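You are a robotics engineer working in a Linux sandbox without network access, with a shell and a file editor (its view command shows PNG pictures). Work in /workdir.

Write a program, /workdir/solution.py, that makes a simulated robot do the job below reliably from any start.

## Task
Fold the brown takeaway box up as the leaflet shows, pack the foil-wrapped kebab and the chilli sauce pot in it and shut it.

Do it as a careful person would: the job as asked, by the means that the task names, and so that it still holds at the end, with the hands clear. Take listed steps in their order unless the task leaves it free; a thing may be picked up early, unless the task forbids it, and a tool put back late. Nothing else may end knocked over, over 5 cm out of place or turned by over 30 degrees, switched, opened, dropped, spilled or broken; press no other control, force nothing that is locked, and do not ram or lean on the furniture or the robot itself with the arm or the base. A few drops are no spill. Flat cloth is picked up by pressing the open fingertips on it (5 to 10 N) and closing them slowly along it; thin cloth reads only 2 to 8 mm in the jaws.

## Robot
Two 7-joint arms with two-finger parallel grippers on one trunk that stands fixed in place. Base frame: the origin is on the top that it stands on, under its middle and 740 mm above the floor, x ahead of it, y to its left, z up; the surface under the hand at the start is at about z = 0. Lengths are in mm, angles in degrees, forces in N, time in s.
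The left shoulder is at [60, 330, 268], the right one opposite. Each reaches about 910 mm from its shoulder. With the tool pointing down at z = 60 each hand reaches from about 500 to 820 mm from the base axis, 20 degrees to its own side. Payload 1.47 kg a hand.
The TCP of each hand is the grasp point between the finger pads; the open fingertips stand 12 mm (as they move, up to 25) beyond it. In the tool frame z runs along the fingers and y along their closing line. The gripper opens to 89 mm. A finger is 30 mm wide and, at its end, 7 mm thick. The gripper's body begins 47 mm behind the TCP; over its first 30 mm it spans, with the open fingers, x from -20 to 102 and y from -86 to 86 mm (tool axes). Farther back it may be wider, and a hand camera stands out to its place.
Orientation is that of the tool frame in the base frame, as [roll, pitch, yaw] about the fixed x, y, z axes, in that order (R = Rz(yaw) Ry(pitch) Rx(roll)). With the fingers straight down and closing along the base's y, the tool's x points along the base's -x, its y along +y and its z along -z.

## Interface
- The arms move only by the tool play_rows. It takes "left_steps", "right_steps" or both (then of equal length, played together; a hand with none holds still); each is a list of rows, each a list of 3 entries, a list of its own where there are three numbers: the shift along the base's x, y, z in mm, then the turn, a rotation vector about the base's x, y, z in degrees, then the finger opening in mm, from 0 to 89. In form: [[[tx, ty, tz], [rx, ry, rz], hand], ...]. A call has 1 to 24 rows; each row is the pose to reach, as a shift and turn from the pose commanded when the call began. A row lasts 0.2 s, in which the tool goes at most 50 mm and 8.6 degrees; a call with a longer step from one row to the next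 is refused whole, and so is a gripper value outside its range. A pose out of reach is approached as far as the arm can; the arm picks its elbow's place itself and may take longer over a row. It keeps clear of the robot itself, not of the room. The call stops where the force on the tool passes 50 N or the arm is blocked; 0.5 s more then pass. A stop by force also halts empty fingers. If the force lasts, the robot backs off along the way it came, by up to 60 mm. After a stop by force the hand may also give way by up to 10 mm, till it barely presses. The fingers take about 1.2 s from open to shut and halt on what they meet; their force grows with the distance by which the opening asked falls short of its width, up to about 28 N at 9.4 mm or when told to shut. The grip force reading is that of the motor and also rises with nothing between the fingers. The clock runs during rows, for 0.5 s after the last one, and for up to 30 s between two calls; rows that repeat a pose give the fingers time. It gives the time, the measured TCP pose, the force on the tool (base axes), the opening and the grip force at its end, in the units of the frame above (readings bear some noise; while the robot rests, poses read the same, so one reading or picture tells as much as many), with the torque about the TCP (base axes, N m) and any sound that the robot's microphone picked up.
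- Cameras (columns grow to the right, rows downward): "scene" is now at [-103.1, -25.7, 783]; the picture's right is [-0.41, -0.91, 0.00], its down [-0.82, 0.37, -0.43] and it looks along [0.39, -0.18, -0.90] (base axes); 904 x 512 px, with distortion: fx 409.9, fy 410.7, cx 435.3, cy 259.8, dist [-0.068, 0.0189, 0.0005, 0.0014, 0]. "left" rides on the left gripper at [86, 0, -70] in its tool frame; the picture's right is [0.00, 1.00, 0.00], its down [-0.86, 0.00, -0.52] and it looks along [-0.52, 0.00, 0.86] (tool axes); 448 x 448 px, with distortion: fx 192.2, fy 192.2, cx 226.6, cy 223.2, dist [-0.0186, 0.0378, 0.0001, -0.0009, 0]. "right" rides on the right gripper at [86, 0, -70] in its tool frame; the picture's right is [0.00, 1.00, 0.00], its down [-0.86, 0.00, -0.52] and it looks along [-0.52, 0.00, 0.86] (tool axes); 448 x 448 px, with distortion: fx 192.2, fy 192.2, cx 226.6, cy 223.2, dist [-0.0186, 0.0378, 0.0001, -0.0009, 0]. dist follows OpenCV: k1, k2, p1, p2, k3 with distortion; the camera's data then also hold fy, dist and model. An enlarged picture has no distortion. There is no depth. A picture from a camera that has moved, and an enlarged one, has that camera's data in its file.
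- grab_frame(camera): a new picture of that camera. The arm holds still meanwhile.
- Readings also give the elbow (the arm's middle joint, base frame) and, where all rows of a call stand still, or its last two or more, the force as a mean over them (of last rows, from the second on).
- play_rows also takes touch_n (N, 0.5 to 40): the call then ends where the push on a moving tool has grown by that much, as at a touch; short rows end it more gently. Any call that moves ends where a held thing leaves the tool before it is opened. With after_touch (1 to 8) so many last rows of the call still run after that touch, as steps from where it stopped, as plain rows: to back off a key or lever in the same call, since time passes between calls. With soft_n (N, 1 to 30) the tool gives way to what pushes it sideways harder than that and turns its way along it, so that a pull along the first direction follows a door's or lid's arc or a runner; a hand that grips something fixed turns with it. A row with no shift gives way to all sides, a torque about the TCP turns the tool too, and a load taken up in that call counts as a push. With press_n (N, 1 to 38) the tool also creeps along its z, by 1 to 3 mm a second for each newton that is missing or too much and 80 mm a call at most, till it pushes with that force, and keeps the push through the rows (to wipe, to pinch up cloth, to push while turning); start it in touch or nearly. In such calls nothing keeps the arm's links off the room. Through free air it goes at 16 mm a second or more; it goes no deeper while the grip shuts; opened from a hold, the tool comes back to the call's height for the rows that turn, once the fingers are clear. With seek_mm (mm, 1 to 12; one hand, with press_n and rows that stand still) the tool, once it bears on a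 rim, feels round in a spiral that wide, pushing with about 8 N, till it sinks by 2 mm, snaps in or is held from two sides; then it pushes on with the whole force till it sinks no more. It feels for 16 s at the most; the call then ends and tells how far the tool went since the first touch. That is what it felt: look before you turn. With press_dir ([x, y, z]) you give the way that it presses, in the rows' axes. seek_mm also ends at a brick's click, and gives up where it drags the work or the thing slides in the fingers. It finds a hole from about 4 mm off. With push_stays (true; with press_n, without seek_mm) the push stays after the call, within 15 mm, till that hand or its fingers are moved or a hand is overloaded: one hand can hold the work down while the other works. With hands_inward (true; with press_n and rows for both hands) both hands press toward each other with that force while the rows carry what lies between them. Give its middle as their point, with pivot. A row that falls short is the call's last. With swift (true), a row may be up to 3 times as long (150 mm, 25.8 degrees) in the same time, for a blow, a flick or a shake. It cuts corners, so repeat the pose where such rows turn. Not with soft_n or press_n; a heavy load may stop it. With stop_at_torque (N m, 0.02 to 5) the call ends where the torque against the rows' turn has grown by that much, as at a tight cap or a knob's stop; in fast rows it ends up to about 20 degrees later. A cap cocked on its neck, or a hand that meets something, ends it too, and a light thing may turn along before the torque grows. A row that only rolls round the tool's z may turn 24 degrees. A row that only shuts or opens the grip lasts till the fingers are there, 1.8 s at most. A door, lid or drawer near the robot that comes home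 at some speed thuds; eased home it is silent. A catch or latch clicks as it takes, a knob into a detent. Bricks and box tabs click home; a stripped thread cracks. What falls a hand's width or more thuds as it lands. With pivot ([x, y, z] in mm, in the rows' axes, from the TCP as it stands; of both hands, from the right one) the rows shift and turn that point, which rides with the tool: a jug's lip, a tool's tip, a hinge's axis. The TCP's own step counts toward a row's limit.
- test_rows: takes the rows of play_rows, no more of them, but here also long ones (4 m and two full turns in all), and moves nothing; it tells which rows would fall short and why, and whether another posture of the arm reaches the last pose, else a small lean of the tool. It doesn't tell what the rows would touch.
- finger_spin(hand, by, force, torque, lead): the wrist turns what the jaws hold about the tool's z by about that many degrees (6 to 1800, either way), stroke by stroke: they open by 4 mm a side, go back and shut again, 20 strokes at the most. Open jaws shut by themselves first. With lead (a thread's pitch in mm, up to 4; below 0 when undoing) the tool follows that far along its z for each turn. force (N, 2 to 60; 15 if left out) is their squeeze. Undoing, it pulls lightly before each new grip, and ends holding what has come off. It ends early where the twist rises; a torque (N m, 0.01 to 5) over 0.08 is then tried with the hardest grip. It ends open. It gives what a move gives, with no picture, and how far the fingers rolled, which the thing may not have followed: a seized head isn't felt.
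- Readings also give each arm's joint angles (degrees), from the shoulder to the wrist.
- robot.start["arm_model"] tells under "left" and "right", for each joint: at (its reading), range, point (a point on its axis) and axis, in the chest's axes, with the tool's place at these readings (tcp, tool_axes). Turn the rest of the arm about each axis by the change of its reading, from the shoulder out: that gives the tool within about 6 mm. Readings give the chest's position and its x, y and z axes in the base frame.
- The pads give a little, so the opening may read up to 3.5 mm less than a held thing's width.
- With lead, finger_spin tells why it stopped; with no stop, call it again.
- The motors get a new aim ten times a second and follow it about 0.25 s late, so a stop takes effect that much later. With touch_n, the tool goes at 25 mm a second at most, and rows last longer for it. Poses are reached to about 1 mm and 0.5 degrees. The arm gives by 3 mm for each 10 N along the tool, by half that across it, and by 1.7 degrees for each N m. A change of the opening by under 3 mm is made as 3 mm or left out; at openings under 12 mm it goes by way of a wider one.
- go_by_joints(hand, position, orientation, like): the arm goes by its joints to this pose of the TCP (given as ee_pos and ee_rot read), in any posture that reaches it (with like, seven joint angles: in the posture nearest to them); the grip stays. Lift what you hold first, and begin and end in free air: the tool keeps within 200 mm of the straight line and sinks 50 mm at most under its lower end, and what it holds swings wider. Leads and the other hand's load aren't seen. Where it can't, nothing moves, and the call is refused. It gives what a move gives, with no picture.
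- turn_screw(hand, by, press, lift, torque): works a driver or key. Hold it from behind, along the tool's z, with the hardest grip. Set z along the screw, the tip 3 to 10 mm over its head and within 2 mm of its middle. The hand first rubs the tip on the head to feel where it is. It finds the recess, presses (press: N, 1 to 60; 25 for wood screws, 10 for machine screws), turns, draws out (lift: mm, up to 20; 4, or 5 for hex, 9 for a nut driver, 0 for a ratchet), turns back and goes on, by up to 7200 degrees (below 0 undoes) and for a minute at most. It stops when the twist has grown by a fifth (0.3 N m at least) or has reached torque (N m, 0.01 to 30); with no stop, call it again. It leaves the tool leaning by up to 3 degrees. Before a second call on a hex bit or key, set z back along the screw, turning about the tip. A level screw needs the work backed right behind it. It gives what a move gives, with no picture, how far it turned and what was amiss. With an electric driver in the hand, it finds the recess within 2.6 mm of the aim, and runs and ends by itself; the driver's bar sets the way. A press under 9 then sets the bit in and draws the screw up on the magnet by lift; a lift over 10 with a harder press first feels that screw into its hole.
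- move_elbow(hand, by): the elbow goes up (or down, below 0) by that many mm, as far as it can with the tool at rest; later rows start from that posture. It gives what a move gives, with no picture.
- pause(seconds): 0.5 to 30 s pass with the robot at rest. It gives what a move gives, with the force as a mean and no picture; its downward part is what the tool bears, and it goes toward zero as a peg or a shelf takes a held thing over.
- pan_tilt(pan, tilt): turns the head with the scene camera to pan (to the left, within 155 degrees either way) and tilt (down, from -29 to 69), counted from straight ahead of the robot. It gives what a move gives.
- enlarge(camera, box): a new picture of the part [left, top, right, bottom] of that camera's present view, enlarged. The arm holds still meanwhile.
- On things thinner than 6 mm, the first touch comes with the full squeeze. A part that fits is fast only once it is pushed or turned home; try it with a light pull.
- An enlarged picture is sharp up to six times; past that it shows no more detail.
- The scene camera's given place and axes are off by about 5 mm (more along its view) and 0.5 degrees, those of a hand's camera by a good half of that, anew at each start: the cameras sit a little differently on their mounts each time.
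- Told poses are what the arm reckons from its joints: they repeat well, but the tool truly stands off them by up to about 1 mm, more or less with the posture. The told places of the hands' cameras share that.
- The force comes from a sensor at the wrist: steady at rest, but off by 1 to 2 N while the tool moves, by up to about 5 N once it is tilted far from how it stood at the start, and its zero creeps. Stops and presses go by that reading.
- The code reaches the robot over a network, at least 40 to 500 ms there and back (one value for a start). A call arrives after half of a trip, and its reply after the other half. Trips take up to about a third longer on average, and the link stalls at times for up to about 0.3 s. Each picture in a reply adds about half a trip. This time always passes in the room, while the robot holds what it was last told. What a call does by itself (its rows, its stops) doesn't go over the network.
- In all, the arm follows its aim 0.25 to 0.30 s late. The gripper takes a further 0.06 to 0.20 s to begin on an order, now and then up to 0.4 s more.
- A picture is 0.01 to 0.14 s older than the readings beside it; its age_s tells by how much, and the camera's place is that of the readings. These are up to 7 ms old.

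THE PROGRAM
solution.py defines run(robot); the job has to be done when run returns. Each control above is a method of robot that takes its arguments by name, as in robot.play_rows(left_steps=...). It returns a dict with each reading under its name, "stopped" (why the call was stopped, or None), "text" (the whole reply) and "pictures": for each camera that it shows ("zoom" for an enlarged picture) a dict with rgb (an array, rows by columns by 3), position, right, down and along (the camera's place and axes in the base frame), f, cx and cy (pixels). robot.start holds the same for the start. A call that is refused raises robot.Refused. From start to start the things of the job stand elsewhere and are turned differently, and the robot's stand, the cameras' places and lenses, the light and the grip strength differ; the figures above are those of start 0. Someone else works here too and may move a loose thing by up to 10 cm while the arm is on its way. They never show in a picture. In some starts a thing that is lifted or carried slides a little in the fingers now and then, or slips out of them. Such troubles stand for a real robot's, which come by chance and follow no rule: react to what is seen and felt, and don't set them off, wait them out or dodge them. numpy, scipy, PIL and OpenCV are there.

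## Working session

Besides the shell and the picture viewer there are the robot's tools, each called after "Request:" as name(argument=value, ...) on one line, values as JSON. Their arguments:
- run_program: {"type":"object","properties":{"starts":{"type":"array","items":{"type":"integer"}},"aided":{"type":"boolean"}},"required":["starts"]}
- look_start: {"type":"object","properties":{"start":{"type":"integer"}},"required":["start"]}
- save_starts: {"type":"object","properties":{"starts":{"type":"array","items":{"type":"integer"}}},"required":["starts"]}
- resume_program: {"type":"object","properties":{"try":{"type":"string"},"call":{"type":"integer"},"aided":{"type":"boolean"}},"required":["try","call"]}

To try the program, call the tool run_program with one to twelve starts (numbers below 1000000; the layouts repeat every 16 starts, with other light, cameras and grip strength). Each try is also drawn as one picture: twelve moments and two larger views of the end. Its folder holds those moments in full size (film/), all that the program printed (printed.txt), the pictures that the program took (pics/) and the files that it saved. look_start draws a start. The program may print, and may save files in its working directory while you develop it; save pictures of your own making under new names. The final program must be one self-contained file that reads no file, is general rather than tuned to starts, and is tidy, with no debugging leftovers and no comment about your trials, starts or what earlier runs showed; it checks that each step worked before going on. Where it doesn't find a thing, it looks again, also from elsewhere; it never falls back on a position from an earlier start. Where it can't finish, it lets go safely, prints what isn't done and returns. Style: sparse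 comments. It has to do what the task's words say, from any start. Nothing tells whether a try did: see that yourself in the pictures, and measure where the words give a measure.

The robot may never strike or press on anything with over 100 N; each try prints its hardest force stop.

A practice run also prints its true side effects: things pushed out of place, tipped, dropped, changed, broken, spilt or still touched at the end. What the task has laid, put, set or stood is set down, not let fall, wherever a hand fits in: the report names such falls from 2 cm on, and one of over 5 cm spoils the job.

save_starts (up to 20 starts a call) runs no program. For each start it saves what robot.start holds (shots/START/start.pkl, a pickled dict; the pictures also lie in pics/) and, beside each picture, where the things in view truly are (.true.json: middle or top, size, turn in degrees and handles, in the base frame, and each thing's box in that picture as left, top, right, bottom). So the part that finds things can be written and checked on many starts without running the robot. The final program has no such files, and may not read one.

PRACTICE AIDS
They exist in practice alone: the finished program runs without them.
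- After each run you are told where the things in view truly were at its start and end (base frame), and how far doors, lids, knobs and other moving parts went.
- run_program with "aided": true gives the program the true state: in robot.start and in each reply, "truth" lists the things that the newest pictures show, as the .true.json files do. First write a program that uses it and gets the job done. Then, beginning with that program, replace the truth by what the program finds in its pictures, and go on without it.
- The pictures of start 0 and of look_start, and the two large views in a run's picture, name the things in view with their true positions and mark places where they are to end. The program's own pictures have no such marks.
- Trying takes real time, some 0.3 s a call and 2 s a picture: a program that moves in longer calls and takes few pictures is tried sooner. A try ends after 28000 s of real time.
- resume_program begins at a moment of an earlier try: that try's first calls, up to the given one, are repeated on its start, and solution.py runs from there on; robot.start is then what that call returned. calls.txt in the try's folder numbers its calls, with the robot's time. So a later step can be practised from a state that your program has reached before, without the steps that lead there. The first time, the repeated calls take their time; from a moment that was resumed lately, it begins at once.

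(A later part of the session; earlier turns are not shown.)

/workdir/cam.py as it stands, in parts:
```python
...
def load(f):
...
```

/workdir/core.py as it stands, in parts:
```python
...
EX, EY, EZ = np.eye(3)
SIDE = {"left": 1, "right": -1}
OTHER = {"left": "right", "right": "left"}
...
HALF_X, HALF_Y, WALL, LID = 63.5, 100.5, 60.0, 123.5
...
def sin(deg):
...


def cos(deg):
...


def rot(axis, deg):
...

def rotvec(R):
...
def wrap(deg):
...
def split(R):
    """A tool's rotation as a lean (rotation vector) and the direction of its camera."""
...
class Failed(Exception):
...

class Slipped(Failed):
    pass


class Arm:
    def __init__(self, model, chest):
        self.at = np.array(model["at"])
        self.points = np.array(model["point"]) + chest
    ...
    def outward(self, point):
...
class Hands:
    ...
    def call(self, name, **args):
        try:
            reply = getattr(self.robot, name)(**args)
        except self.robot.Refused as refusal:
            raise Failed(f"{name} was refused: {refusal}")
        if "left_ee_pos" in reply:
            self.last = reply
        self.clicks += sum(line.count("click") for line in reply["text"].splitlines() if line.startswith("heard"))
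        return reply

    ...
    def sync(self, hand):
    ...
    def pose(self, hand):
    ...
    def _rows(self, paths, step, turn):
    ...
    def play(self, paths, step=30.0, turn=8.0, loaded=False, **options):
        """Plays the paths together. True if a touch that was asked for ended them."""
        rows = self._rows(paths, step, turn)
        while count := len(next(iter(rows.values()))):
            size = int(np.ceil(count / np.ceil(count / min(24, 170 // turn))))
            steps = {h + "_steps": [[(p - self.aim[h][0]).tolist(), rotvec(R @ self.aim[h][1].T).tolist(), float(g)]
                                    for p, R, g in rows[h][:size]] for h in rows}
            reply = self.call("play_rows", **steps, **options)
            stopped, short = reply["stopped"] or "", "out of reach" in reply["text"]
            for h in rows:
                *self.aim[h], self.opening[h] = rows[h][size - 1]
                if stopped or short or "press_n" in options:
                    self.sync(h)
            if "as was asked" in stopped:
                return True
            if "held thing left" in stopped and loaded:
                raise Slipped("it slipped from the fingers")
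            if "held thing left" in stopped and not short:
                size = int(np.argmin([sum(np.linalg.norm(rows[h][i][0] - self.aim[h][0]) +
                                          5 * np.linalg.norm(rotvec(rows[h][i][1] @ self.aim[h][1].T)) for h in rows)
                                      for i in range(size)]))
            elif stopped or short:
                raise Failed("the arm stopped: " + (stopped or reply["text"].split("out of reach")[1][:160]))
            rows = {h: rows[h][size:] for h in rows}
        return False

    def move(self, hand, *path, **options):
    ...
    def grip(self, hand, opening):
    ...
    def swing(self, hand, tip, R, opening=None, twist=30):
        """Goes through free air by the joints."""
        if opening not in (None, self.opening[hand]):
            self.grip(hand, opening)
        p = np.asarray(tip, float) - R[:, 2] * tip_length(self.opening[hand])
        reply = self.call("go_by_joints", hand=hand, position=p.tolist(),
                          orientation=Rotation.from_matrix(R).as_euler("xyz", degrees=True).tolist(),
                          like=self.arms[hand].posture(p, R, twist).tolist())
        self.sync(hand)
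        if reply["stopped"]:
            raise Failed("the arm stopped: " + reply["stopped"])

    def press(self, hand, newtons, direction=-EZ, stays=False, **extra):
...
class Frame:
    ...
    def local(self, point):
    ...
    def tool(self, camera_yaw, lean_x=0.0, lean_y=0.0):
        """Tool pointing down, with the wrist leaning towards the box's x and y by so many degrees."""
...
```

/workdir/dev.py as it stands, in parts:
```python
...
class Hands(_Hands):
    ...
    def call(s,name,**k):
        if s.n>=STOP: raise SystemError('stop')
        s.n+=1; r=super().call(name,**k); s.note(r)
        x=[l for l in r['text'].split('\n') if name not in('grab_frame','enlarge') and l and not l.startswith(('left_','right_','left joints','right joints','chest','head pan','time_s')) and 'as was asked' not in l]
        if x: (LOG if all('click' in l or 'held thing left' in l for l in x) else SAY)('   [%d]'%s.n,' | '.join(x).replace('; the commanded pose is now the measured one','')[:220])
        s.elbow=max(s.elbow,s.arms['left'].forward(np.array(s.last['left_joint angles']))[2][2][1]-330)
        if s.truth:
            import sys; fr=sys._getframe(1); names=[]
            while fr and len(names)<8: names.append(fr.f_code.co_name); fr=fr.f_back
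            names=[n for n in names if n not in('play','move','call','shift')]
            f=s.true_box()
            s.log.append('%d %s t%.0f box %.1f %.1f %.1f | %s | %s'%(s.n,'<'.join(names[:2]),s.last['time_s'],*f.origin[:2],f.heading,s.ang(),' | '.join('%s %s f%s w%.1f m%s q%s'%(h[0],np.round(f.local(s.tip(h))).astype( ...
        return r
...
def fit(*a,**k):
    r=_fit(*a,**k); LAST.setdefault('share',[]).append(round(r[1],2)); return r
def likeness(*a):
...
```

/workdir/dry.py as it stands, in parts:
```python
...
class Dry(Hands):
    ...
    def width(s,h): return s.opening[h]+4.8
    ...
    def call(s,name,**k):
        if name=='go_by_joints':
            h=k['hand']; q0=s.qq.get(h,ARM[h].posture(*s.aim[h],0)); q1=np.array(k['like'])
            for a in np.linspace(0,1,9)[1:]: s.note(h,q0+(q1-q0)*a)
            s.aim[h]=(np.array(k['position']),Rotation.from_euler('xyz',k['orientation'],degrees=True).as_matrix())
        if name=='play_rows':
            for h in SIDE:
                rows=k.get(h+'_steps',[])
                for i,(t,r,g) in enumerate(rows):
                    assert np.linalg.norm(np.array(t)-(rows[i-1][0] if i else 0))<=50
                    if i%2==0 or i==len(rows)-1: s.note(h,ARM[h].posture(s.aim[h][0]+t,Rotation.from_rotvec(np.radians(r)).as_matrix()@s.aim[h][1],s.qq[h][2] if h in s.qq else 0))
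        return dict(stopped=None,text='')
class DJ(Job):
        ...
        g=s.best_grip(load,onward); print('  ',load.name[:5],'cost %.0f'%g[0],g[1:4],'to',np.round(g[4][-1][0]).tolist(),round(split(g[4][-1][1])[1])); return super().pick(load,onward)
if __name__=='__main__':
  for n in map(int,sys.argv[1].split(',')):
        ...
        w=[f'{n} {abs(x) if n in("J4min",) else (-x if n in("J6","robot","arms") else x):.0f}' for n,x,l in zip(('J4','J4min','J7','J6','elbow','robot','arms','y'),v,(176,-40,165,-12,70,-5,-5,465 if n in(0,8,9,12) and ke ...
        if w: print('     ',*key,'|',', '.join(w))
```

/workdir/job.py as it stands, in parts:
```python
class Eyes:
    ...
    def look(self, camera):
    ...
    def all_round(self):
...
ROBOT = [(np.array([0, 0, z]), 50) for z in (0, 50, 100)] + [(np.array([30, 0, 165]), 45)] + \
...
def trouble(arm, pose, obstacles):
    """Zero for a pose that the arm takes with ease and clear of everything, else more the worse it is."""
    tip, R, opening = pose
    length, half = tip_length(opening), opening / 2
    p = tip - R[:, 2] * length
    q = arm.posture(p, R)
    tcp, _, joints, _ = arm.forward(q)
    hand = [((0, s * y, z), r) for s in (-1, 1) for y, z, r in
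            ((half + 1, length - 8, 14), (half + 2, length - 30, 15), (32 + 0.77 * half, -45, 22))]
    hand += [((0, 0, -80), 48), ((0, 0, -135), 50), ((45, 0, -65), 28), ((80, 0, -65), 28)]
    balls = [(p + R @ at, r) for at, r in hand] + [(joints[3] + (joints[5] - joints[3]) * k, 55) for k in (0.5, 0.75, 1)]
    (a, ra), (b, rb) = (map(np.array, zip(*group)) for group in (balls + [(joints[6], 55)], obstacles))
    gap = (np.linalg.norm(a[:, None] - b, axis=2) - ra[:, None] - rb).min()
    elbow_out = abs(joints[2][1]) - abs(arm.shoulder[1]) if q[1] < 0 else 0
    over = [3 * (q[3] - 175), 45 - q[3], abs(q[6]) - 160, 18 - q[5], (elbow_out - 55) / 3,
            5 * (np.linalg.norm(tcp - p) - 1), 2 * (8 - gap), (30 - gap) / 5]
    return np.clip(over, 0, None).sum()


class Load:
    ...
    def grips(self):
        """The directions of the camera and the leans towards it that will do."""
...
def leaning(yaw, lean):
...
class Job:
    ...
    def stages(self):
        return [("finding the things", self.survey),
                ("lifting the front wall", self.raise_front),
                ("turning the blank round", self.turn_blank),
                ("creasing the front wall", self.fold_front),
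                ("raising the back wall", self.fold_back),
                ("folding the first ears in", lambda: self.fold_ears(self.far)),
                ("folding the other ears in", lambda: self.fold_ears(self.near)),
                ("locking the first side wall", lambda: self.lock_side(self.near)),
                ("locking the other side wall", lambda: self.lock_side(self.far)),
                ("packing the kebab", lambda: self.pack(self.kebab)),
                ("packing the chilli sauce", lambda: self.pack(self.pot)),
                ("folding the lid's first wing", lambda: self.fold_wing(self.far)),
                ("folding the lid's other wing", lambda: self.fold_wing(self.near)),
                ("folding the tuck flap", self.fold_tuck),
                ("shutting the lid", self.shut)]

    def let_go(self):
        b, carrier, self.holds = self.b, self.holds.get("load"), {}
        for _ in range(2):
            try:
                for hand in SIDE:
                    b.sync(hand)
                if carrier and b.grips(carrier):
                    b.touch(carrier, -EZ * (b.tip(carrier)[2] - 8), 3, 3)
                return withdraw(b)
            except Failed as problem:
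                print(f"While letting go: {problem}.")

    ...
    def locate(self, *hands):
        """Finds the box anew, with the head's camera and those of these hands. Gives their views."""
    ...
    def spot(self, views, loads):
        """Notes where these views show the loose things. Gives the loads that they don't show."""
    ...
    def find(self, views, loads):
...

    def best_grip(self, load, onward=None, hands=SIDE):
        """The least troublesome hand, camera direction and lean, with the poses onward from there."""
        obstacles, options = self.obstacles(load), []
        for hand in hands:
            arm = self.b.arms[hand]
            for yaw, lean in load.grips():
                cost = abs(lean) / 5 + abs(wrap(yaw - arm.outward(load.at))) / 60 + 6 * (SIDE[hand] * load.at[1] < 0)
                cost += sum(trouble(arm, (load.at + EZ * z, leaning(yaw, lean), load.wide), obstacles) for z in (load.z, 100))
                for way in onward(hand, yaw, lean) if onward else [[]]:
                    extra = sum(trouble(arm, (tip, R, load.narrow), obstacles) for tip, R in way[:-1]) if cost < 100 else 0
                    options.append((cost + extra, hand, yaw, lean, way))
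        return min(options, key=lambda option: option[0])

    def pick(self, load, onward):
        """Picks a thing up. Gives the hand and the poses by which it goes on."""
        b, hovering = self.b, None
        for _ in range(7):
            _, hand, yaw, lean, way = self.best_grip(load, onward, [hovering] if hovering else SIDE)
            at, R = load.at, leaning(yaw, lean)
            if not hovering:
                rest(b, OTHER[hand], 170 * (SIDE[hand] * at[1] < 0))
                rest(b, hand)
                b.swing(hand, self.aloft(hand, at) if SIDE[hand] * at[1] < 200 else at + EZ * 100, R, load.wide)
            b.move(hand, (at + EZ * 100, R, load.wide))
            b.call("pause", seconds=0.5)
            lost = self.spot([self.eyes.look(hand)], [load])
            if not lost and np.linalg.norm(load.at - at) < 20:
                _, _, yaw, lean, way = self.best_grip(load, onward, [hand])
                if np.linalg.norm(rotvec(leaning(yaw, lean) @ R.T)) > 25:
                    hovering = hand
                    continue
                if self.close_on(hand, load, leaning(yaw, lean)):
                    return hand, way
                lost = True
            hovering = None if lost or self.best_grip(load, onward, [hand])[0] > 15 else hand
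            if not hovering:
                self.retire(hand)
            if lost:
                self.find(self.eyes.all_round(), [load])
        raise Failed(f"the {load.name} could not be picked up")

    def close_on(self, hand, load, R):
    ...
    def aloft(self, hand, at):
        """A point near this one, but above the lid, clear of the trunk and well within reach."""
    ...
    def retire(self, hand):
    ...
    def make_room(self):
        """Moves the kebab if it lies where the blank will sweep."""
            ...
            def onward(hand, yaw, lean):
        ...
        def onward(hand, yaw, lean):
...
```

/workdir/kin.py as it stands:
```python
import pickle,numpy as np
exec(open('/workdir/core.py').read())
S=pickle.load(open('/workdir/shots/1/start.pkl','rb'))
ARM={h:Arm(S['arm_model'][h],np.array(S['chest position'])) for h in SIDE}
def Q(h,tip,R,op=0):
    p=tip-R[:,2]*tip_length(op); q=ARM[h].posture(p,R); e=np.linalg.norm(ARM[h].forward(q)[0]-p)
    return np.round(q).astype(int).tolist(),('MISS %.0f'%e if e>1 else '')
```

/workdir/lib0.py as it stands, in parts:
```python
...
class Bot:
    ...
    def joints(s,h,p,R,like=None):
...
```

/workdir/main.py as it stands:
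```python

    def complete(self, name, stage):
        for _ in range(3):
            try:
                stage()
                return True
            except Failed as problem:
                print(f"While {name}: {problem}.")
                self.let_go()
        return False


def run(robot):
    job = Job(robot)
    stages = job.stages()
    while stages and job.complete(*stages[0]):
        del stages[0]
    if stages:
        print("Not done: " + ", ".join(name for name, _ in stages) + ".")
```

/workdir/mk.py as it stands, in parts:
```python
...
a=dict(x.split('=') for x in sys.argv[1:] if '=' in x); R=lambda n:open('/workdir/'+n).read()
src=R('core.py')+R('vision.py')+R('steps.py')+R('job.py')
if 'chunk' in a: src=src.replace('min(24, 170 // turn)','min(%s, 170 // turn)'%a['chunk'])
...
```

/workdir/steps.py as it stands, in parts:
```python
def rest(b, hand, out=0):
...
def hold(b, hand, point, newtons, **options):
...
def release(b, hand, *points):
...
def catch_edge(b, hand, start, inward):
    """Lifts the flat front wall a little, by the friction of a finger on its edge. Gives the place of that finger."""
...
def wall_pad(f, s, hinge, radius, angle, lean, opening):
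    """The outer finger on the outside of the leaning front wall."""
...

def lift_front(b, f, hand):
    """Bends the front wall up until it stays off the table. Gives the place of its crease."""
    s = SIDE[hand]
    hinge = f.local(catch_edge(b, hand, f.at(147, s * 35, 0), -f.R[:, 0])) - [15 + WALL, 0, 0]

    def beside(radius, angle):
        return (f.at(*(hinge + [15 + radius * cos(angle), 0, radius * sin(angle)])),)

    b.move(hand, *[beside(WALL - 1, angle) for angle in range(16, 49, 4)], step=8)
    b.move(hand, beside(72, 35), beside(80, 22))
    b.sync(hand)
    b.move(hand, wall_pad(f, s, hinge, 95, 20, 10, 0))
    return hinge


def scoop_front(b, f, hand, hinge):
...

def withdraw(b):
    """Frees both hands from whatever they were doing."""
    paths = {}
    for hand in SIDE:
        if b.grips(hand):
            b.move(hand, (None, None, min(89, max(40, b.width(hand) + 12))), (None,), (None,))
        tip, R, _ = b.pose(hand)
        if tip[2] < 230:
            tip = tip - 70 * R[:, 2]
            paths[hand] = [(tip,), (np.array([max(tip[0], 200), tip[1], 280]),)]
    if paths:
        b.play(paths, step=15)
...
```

```bash
cd /workdir && python3 - <<'EOF'
s=open('core.py').read()
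s=s.replace('''class Slipped(Failed):
    pass
''','''class Slipped(Failed):
    pass


class Unreachable(Failed):
    pass
''')
s=s.replace('raise Failed(f"{name} was refused: {refusal}")','raise Unreachable(f"{name} was refused: {refusal}")')
s=s.replace('''            elif stopped or short:
                raise Failed("the arm stopped: " + (stopped or reply["text"].split("out of reach")[1][:160]))''','''            elif short:
                raise Unreachable("a pose was out of reach")
            elif stopped:
                raise Failed("the arm " + stopped)''')
s=s.replace('''            raise Failed("the arm stopped: " + reply["stopped"])
''','''            raise Failed("the arm " + reply["stopped"])

    def line_up(self, hand, first, *path):
        """Swings to the first pose, and tells whether the arm could follow the path from there."""
        try:
            self.swing(hand, *first)
        except Unreachable:
            return False
        (start, tool), turn, steps = self.aim[hand], np.zeros(3), []
        for p, R, opening in self._rows({hand: path}, 400, 70)[hand]:
            short = rotvec(R @ tool.T)
            long = short * (1 - 360 / max(1e-9, np.linalg.norm(short)))
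            turn = min(short, long, key=lambda option: np.linalg.norm(option - turn))
            steps.append([(p - start).tolist(), turn.tolist(), float(opening)])
        return "every row is in reach" in self.call("test_rows", **{hand + "_steps": steps[:24]})["text"]
''')
open('core.py','w').write(s)

s=open('steps.py').read()
s=s.replace('''def lift_front(b, f, hand):
    """Bends the front wall up until it stays off the table. Gives the place of its crease."""
    s = SIDE[hand]
    hinge = f.local(catch_edge(b, hand, f.at(147, s * 35, 0), -f.R[:, 0])) - [15 + WALL, 0, 0]
''','''def lift_front(b, f, hand, y):
    """Bends the front wall up until it stays off the table. Gives the place of its crease."""
    s = SIDE[hand]
    hinge = f.local(catch_edge(b, hand, f.at(147, y, 0), -f.R[:, 0])) - [15 + WALL, 0, 0]
''').replace('''    b.sync(hand)
    b.move(hand, wall_pad(f, s, hinge, 95, 20, 10, 0))
''','''    b.sync(hand)
    hinge[1] = s * 35
    b.move(hand, wall_pad(f, s, hinge, 95, 20, 10, 0))
''')
i=s.index('def withdraw')
s=s[:i]+'''def withdraw(b, aside):
    """Frees both hands from whatever they were doing."""
    paths = {}
    for hand in SIDE:
        if b.grips(hand):
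            b.move(hand, (None, None, min(89, max(40, b.width(hand) + 12))), (None,), (None,))
        tip, R, _ = b.pose(hand)
        if tip[2] < 230:
            tip = tip - 70 * R[:, 2] + aside * EX
            paths[hand] = [(tip,), (np.array([max(tip[0], 260), tip[1], 280]),)]
    if paths:
        b.play(paths, step=15)
    for hand in sorted(SIDE, key=lambda h: -b.pose(h)[0][0]):
        rest(b, hand)
'''
open('steps.py','w').write(s)

s=open('job.py').read()
def cut(s,a,b,new):
    i=s.index('    def '+a); j=s.index('    def '+b) if b else len(s)
    return s[:i]+new+s[j:]
s=s.replace('''        for _ in range(2):
            try:
                for hand in SIDE:
                    b.sync(hand)''','''        for aside in (0, 40, 90):
            try:
                for hand in SIDE:
                    b.sync(hand)''').replace('return withdraw(b)','return withdraw(b, aside)')
s=s.replace('''    (a, ra), (b, rb) = (map(np.array, zip(*group)) for group in (balls + [(joints[6], 55)], obstacles))''','''    balls, obstacles = balls + [(joints[6], 55)], obstacles + [(arm.shoulder * [1, -1, 1] - EZ * z, 112) for z in (0, 50)]
    (a, ra), (b, rb) = (map(np.array, zip(*group)) for group in (balls, obstacles))''')
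s=cut(s,'best_grip','close_on','''    def approach(self, load, onward):
        """Brings a hand over the thing, set for the least troublesome grip. Gives the hand and the poses onward."""
        b, obstacles, options = self.b, self.obstacles(load), []
        for hand, arm in b.arms.items():
            for yaw, lean in load.grips():
                R = leaning(yaw, lean)
                cost = abs(lean) / 5 + abs(wrap(yaw - arm.outward(load.at))) / 60 + 6 * (SIDE[hand] * load.at[1] < 0)
                cost += sum(trouble(arm, (load.at + EZ * z, R, load.wide), obstacles) for z in (load.z, 100))
                options += [(cost, hand, R, way) for way in onward(hand, yaw, lean)]
        options = [(cost + sum(trouble(b.arms[hand], (*pose, load.narrow), obstacles) for pose in way[:-1]), hand, R, way)
                   for cost, hand, R, way in sorted(options, key=lambda option: option[0])[:40]]
        for _, hand, R, way in sorted(options, key=lambda option: option[0])[:14]:
            rest(b, OTHER[hand], 170 * (SIDE[hand] * load.at[1] < 0))
            descent = [(load.at + EZ * z,) for z in (100, load.z, load.z + 40)]
            if b.line_up(hand, (self.aloft(hand, load.at), R, load.wide), *descent, (None, None, load.narrow), *way):
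                b.move(hand, descent[0])
                return hand, way
        raise Failed(f"the {load.name} is out of reach")

    def pick(self, load, onward):
        b = self.b
        for _ in range(5):
            hand, way = self.approach(load, onward)
            at, yaw = load.at, load.yaw
            b.call("pause", seconds=0.5)
            lost = self.spot([self.eyes.look(hand)], [load])
            turn = wrap(2 * (load.yaw - yaw)) / 2 if load is self.kebab else 0
            if not lost and np.linalg.norm(load.at - at) < 20 and abs(turn) < 15:
                if self.close_on(hand, load, rot(EZ, turn) @ b.pose(hand)[1]):
                    return hand, way
                lost = True
            self.retire(hand)
            if lost:
                self.find(self.eyes.all_round(), [load])
        raise Failed(f"the {load.name} could not be picked up")

''')
s=cut(s,'raise_front','carry','''    def pin_base(self):
        """Holds the blank down, well clear of the other arm. Gives the place along the box at which it does."""
        b, f, hand, s = self.b, self.box, self.far, SIDE[self.near]
        options = [(-s * shift, f.tool(180 + s * turn, -3), shift / 15 + turn / 4) for shift in (0, 30, 60, 90) for turn in (0, 10, 20)]
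        for y, R, _ in sorted(options, key=lambda o: o[2] + trouble(b.arms[hand], (f.at(-28, o[0], 130), o[1], 85), ROBOT)):
            if b.line_up(hand, (f.at(-28, y, 160), R, 85), (f.at(-28, y, 0),)):
                hold(b, hand, f.at(-28, y, 0), 18)
                self.holds["base"] = hand
                return y
        raise Failed("the blank is out of reach")

    def raise_front(self):
        self.make_room()
        b, f, near, s = self.b, self.box, self.near, SIDE[self.near]
        pinned = self.pin_base()
        y = s * 25 if pinned == 0 else -s * max(25, abs(pinned) - 25)
        b.swing(near, f.at(147, y, 130), f.tool(0, -1), 0)
        self.locate(near)
        if not self.box.near(f, 8, 3):
            raise Failed("the blank was moved")
        self.folds["front"] = 20
        scoop_front(b, self.box, near, lift_front(b, self.box, near, y))
        self.holds, self.folds["front"] = {"front": near}, 70
        release(b, self.far, f.at(-28, pinned - s * 30, 70), f.at(75, -s * 170, 95))

''')
open('job.py','w').write(s)
s=open('dry.py').read()
i=s.index('    def pick(s'); j=s.index("if __name__")
s=s[:i]+'''    def approach(s,load,onward):
        h,way=super().approach(load,onward); l,y=split(s.b.pose(h)[1]); print('  ',load.name[:5],h,'%.0f lean %.0f'%(y,np.cross(l,EZ)@[cos(y),sin(y),0]),'cost %.0f'%sum(trouble(s.b.arms[h],(load.at+EZ*z,s.b.pose(h)[1],load.wide),s.obstacles(load)) for z in (load.z,100)),'to',np.round(way[-1][0]).tolist()); return h,way
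    def pin_base(s):
        y=super().pin_base(); print('   pin',y,round(wrap(split(s.b.pose(s.far)[1])[1]-s.box.heading-180))); return y
'''+s[j:]
s=s.replace("return dict(stopped=None,text='')","return dict(stopped=None,text='every row is in reach')")
s=s.replace("        if w: print","        if w and key[0] in (1,2,9,10): print")
open('dry.py','w').write(s)
s=open('dev.py').read()
s=s.replace("if name not in('grab_frame','enlarge')","if name not in('grab_frame','enlarge') and 'every row' not in l").replace("round(r[1],2)","round(float(r[1]),2)")
open('dev.py','w').write(s)
EOF
(python3 dry.py 0,8,9,12,1,2,3,4 > /tmp/o1 2>&1 & python3 dry.py 5,6,7,10,11,13,14,15 > /tmp/o2 2>&1; wait); cat /tmp/o1 /tmp/o2 | sed 's/ {.*//' | tr -s ' ' | tr '\n' ';' | sed 's/LAYOUT/\nL/g' | cut -c1-420
```

```text
L 0; pin 0 0; right turn [295. -80.] gap 16; kebab right 22 lean 20 cost 2 to [283.0, -27.0, 14.0]; chill right 30 lean 20 cost 4 to [333.0, -27.0, 17.0];
L 8; kebab right -43 lean 10 cost 0 to [280.0, -460.0, 12.0]; pin 0 0; right turn [295. -80.] gap 18; kebab right 0 lean 10 cost 0 to [283.0, -27.0, 14.0]; chill right -15 lean 20 cost 1 to [333.0, -27.0, 17.0];
L 9; pin 0 0; right turn [295. -80.] gap 22; kebab right 14 lean 20 cost 4 to [283.0, -27.0, 14.0]; chill right 180 lean 20 cost 0 to [333.0, -27.0, 17.0];
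L 12; pin 0 0; right turn [295. -80.] gap 16; kebab right -107 lean 10 cost 0 to [283.0, -27.0, 14.0]; chill right -45 lean 20 cost 2 to [333.0, -27.0, 17.0];
L 1; kebab right 116 lean 10 cost 0 to [310.0, -320.0, 12.0]; pin 0 0; left turn [295. 10.] gap 108; kebab right -30 lean 10 cost 0 to [283.0, 3.0, 14.0]; chill left 45 lean 15 cost 1 to [333.0, 3.0, 17.0];
L 2; kebab right -15 lean 20 cost 0 to [310.0, -320.0, 12.0]; pin 0 0; left turn [295. 10.] gap 98; kebab right -30 lean 10 cost 0 to [283.0, 3.0, 14.0]; chill left 45 lean 20 cost 2 to [333.0, 3.0, 17.0]; 10 bring l | elbow 78;
L 3; kebab right -3 lean 10 cost 0 to [310.0, -320.0, 12.0]; pin 0 0; left turn [295. 10.] gap 80; kebab right -30 lean 10 cost 0 to [283.0, 3.0, 14.0]; chill left 45 lean 15 cost 0 to [333.0, 3.0, 17.0];
L 4; kebab left -97 lean 0 cost 2 to [310.0, -320.0, 12.0]; pin -60 0; left turn [295. 10.] gap 87; kebab right -30 lean 10 cost 0 to [283.0, 3.0, 14.0]; chill left 60 lean 20 cost 0 to [333.0, 3.0, 17.0]; 10 bring l | elbow 74;
L 5; kebab right 109 lean 10 cost 0 to [310.0, -320.0, 12.0]; pin 0 0; left turn [295. 10.] gap 105; kebab right -30 lean 10 cost 0 to [283.0, 3.0, 14.0]; chill left 45 lean 15 cost 1 to [333.0, 3.0, 17.0];
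L 6; kebab right 29 lean 20 cost 0 to [310.0, -320.0, 12.0]; pin 0 0; left turn [295. 10.] gap 74; kebab right -30 lean 10 cost 0 to [283.0, 3.0, 14.0]; chill left 45 lean 15 cost 0 to [333.0, 3.0, 17.0]; 10 bring l | elbow 71;
L 7; kebab left -18 lean 20 cost 32 to [310.0, -320.0, 12.0]; pin -30 0; left turn [295. 10.] gap 58; kebab right -30 lean 10 cost 0 to [283.0, 3.0, 14.0]; chill left 150 lean 15 cost 0 to [333.0, 3.0, 17.0]; 1 line_up l | J4min 39; 10 bring l | J4 178, elbow 71, robot -4;
L 10; kebab right 45 lean 20 cost 0 to [310.0, -320.0, 12.0]; pin -60 0; left turn [295. 10.] gap 74; kebab right -30 lean 10 cost 0 to [283.0, 3.0, 14.0]; chill left 135 lean 15 cost 0 to [333.0, 3.0, 17.0]; 10 bring l | J4 176, robot 1;
L 11; kebab left 54 lean 10 cost 3 to [310.0, -320.0, 12.0]; pin 0 0; left turn [295. 10.] gap 143; kebab right -30 lean 10 cost 0 to [283.0, 3.0, 14.0]; chill left 45 lean 15 cost 0 to [333.0, 3.0, 17.0];
L 13; kebab left 149 lean -20 cost 5 to [300.0, -390.0, 12.0]; pin 0 0; left turn [295. 10.] gap 99; kebab right -90 lean 20 cost 0 to [268.0, 3.0, 14.0]; chill left 60 lean 15 cost 0 to [318.0, 3.0, 17.0]; 1 line_up l | J4min 33; 1 bring l | J4min 38; 1 release r | elbow 73, robot -8; 10 bring l | elbow 83;
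L 14; kebab left 116 lean 10 cost 6 to [310.0, -320.0, 12.0]; pin 0 0; left turn [295. 10.] gap 131; kebab right -30 lean 10 cost 0 to [283.0, 3.0, 14.0]; chill left 105 lean 15 cost 0 to [333.0, 3.0, 17.0]; 1 line_up l | J7 174; 1 approach l | J7 173; 10 bring l | elbow 71;
L 15; kebab right 56 lean 10 cost 2 to [300.0, -390.0, 12.0]; pin -30 0; left turn [295. 10.] gap 30; kebab right -90 lean 20 cost 0 to [268.0, 3.0, 14.0]; chill left 60 lean 15 cost 0 to [318.0, 3.0, 17.0]; 10 bring l | elbow 80;
```

```bash
cd /workdir && ls && wc -l core.py vision.py steps.py job.py main.py dev.py && cat core.py
```

```text
__pycache__
cam.py
cl.py
coll.py
core.py
dev.py
dry.py
ev.sh
job.py
kin.py
ld.py
lg.sh
lib0.py
main.py
mk.py
mk.sh
pics
run.py
runs
shots
solution.py
start0
steps.py
tmp
vision.py
  295 core.py
  343 vision.py
  312 steps.py
  591 job.py
   19 main.py
  120 dev.py
 1680 total
import numpy as np
import cv2
from scipy.optimize import least_squares
from scipy.spatial.transform import Rotation

EX, EY, EZ = np.eye(3)
SIDE = {"left": 1, "right": -1}
OTHER = {"left": "right", "right": "left"}
CARD = 1.8
HALF_X, HALF_Y, WALL, LID = 63.5, 100.5, 60.0, 123.5
POT_RADIUS, POT_HEIGHT = 23.5, 28.0


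def unit(v):
    v = np.asarray(v, float)
    return v / np.linalg.norm(v)


def sin(deg):
    return np.sin(np.radians(deg))


def cos(deg):
    return np.cos(np.radians(deg))


def rot(axis, deg):
    return Rotation.from_rotvec(unit(axis) * np.radians(deg)).as_matrix()


def rotvec(R):
    return np.degrees(Rotation.from_matrix(R).as_rotvec())


def down(camera_yaw):
    """Tool pointing down, its camera towards the given direction."""
    x = np.array([cos(camera_yaw), sin(camera_yaw), 0.0])
    return np.column_stack([x, np.cross(-EZ, x), -EZ])


def bearing(v):
    return np.degrees(np.arctan2(v[1], v[0]))


def wrap(deg):
    return (deg + 180) % 360 - 180


def split(R):
    """A tool's rotation as a lean (rotation vector) and the direction of its camera."""
    axis = np.cross(-EZ, R[:, 2])
    lean = axis / max(1e-9, np.linalg.norm(axis)) * np.arctan2(np.linalg.norm(axis), -R[2, 2])
    return np.degrees(lean), bearing(Rotation.from_rotvec(-lean).apply(R[:, 0]))


def tip_length(opening):
    """How far the fingertips stand beyond the TCP."""
    return -29.9 + np.sqrt(55.2 ** 2 - (opening / 2 - 9.3) ** 2)


class Failed(Exception):
    pass


class Slipped(Failed):
    pass


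class Unreachable(Failed):
    pass


class Arm:
    def __init__(self, model, chest):
        self.at = np.array(model["at"])
        self.points = np.array(model["point"]) + chest
        self.axes = np.array([unit(a) for a in model["axis"]])
        self.tcp = np.array(model["tcp"]) + chest
        self.tool = Rotation.from_matrix(np.array(model["tool_axes"]).T).as_matrix()
        self.shoulder = self.points[0]

    def outward(self, point):
        return bearing(np.asarray(point)[:2] - self.shoulder[:2])

    def forward(self, q):
        R, t, points, axes = np.eye(3), np.zeros(3), [], []
        turns = Rotation.from_rotvec(self.axes * np.radians(q - self.at)[:, None]).as_matrix()
        for point, axis, turn in zip(self.points, self.axes, turns):
            points.append(R @ point + t)
            axes.append(R @ axis)
            t, R = t + R @ (point - turn @ point), R @ turn
        return R @ self.tcp + t, R @ self.tool, np.array(points), np.array(axes)

    def links(self, q):
        """Balls (middle, radius) that fill the arm."""
        tcp, tool, points, _ = self.forward(np.array(q, float))
        chain = [self.shoulder * [1, 1, 0], *points[[1, 2, 3, 5, 6]], tcp - 70 * tool[:, 2]]
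        return [(self.shoulder, 88)] + [(a + (b - a) * k, 70) for a, b in zip(chain, chain[1:])
                                        for k in np.linspace(0, 1, 2 + int(np.linalg.norm(b - a) // 45))]

    def posture(self, p, R, twist=30):
        """Joint angles for a TCP pose with the elbow up. The twist keeps it from sticking out sideways."""
        q = np.array([self.outward(p) * np.sign(self.axes[0][2]) - twist, 0, twist, 120, 0, 50, 0.0])
        for _ in range(80):
            tcp, tool, points, axes = self.forward(q)
            error = np.r_[(p - tcp) / 300, np.radians(rotvec(R @ tool.T)), np.radians(twist - q[2])]
            J = np.vstack([np.cross(axes, tcp - points).T / 300, axes.T, np.eye(7)[2]])
            step = np.linalg.solve(J.T @ J + 1e-4 * np.eye(7), J.T @ error)
            q += np.degrees(step * min(1, 0.4 / max(1e-9, np.abs(step).max())))
            if np.abs(error).max() < 1e-4:
                break
        q[6] = (q[6] + 180) % 360 - 180
        return q


class Hands:
    """Moves the hands through poses (point between the fingertips, rotation, opening)."""

    def __init__(self, robot):
        self.robot, self.last = robot, robot.start
        chest = np.array(robot.start["chest position"])
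        self.arms = {h: Arm(robot.start["arm_model"][h], chest) for h in SIDE}
        self.opening = {h: float(np.clip(round(self.last[h + "_grip_width"]), 0, 89)) for h in SIDE}
        self.aim = {h: self.measured(h) for h in SIDE}
        self.clicks = 0

    def call(self, name, **args):
        try:
            reply = getattr(self.robot, name)(**args)
        except self.robot.Refused as refusal:
            raise Unreachable(f"{name} was refused: {refusal}")
        if "left_ee_pos" in reply:
            self.last = reply
        self.clicks += sum(line.count("click") for line in reply["text"].splitlines() if line.startswith("heard"))
        return reply

    def measured(self, hand):
        R = Rotation.from_euler("xyz", self.last[hand + "_ee_rot"], degrees=True).as_matrix()
        return np.array(self.last[hand + "_ee_pos"], float), R

    def sync(self, hand):
        self.aim[hand] = self.measured(hand)

    def force(self, hand):
        return np.array(self.last[hand + "_contact_force"], float)

    def width(self, hand):
        return self.last[hand + "_grip_width"]

    def grips(self, hand):
        return self.opening[hand] < 60 and self.width(hand) > self.opening[hand] + (0.8 if self.opening[hand] else 0.3)

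    def tip(self, hand):
        p, R = self.measured(hand)
        return p + R[:, 2] * tip_length(self.opening[hand])

    def pose(self, hand):
        p, R = self.aim[hand]
        return p + R[:, 2] * tip_length(self.opening[hand]), R, self.opening[hand]

    def _turn(self, hand, start, end):
        """Lean and camera direction at the start, and their change by the way that the wrist can go."""
        (lean0, yaw0), (lean1, yaw1) = split(start[1]), split(end[1])
        out0, out1 = (self.arms[hand].outward(pose[0]) for pose in (start, end))
        by = wrap(yaw1 - out1) - wrap(yaw0 - out0) + wrap(out1 - out0)
        if abs(by) > 330:
            by = wrap(by)
        return np.r_[lean0[:2], yaw0], np.r_[(lean1 - lean0)[:2], by]

    def _rows(self, paths, step, turn):
        now = {h: self.pose(h) for h in paths}
        rows = {h: [] for h in paths}
        for i in range(max(map(len, paths.values()))):
            goal = {}
            for h, path in paths.items():
                given = (*path[min(i, len(path) - 1)], None, None)
                goal[h] = [old if new is None else new for old, new in zip(now[h], given)]
            shift = {h: np.asarray(goal[h][0], float) - now[h][0] for h in paths}
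            turns = {h: self._turn(h, now[h], goal[h]) for h in paths}
            n = max(1, *(int(np.ceil(max(np.linalg.norm(shift[h]) / step,
                                         (np.hypot(*turns[h][1][:2]) + abs(turns[h][1][2])) / turn) - 1e-3))
                         for h in paths))
            for h in paths:
                for k in np.arange(1, n + 1) / n:
                    a, b, yaw = turns[h][0] + k * turns[h][1]
                    R = Rotation.from_rotvec(np.radians([a, b, 0])).as_matrix() @ down(yaw)
                    opening = now[h][2] + k * (goal[h][2] - now[h][2])
                    rows[h].append((now[h][0] + k * shift[h] - R[:, 2] * tip_length(opening), R, opening))
                now[h] = (now[h][0] + shift[h], goal[h][1], goal[h][2])
        return rows

    def play(self, paths, step=30.0, turn=8.0, loaded=False, **options):
        """Plays the paths together. True if a touch that was asked for ended them."""
        rows = self._rows(paths, step, turn)
        while count := len(next(iter(rows.values()))):
            size = int(np.ceil(count / np.ceil(count / min(24, 170 // turn))))
            steps = {h + "_steps": [[(p - self.aim[h][0]).tolist(), rotvec(R @ self.aim[h][1].T).tolist(), float(g)]
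                                    for p, R, g in rows[h][:size]] for h in rows}
            reply = self.call("play_rows", **steps, **options)
            stopped, short = reply["stopped"] or "", "out of reach" in reply["text"]
            for h in rows:
                *self.aim[h], self.opening[h] = rows[h][size - 1]
                if stopped or short or "press_n" in options:
                    self.sync(h)
            if "as was asked" in stopped:
                return True
            if "held thing left" in stopped and loaded:
                raise Slipped("it slipped from the fingers")
            if "held thing left" in stopped and not short:
                size = int(np.argmin([sum(np.linalg.norm(rows[h][i][0] - self.aim[h][0]) +
                                          5 * np.linalg.norm(rotvec(rows[h][i][1] @ self.aim[h][1].T)) for h in rows)
                                      for i in range(size)]))
            elif short:
                raise Unreachable("a pose was out of reach")
            elif stopped:
                raise Failed("the arm " + stopped)
            rows = {h: rows[h][size:] for h in rows}
        return False

    def move(self, hand, *path, **options):
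        return self.play({hand: path}, **options)

    def shift(self, hand, by, **options):
        return self.move(hand, (self.pose(hand)[0] + by,), **options)

    def grip(self, hand, opening):
        p, R = self.aim[hand]
        self.move(hand, (p + R[:, 2] * tip_length(opening), None, opening))

    def swing(self, hand, tip, R, opening=None, twist=30):
        """Goes through free air by the joints."""
        if opening not in (None, self.opening[hand]):
            self.grip(hand, opening)
        p = np.asarray(tip, float) - R[:, 2] * tip_length(self.opening[hand])
        reply = self.call("go_by_joints", hand=hand, position=p.tolist(),
                          orientation=Rotation.from_matrix(R).as_euler("xyz", degrees=True).tolist(),
                          like=self.arms[hand].posture(p, R, twist).tolist())
        self.sync(hand)
        if reply["stopped"]:
            raise Failed("the arm " + reply["stopped"])

    def line_up(self, hand, first, *path):
        """Swings to the first pose, and tells whether the arm could follow the path from there."""
        try:
            self.swing(hand, *first)
        except Unreachable:
            return False
        (start, tool), turn, steps = self.aim[hand], np.zeros(3), []
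        for p, R, opening in self._rows({hand: path}, 400, 70)[hand]:
            short = rotvec(R @ tool.T)
            long = short * (1 - 360 / max(1e-9, np.linalg.norm(short)))
            turn = min(short, long, key=lambda option: np.linalg.norm(option - turn))
            steps.append([(p - start).tolist(), turn.tolist(), float(opening)])
        return "every row is in reach" in self.call("test_rows", **{hand + "_steps": steps[:24]})["text"]

    def press(self, hand, newtons, direction=-EZ, stays=False, **extra):
        if stays:
            extra["push_stays"] = True
        self.move(hand, *[(None,)] * 4, press_n=newtons, press_dir=unit(direction).tolist(), **extra)

    def touch(self, hand, by, newtons=1.5, step=1.5):
        return self.shift(hand, by, touch_n=newtons, step=step)

    def leave(self, hand, by):
        """Backs out of a contact, after which the aim and the reading agree again."""
        self.shift(hand, by, step=10)
        self.sync(hand)


class Frame:
    """The box's frame: x towards its front wall, y along its length."""

    def __init__(self, x, y, heading):
        self.origin, self.heading, self.R = np.array([x, y, 0.0]), heading, rot(EZ, heading)

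    def at(self, x, y, z):
        return self.origin + self.R @ np.array([x, y, z], float)

    def world(self, points):
        return self.origin + np.asarray(points) @ self.R.T

    def local(self, point):
        return (np.asarray(point) - self.origin) @ self.R

    def near(self, other, mm, degrees):
        return np.linalg.norm(self.origin - other.origin) < mm and abs(wrap(self.heading - other.heading)) < degrees

    def side(self, hand):
        """The sign of y on this hand's side of the box."""
        return SIDE[hand] * (1 if cos(self.heading) > 0 else -1)

    def tool(self, camera_yaw, lean_x=0.0, lean_y=0.0):
        """Tool pointing down, with the wrist leaning towards the box's x and y by so many degrees."""
        lean = Rotation.from_rotvec(np.radians([-lean_y, lean_x, 0.0])).as_matrix()
        return self.R @ lean @ down(camera_yaw)
```

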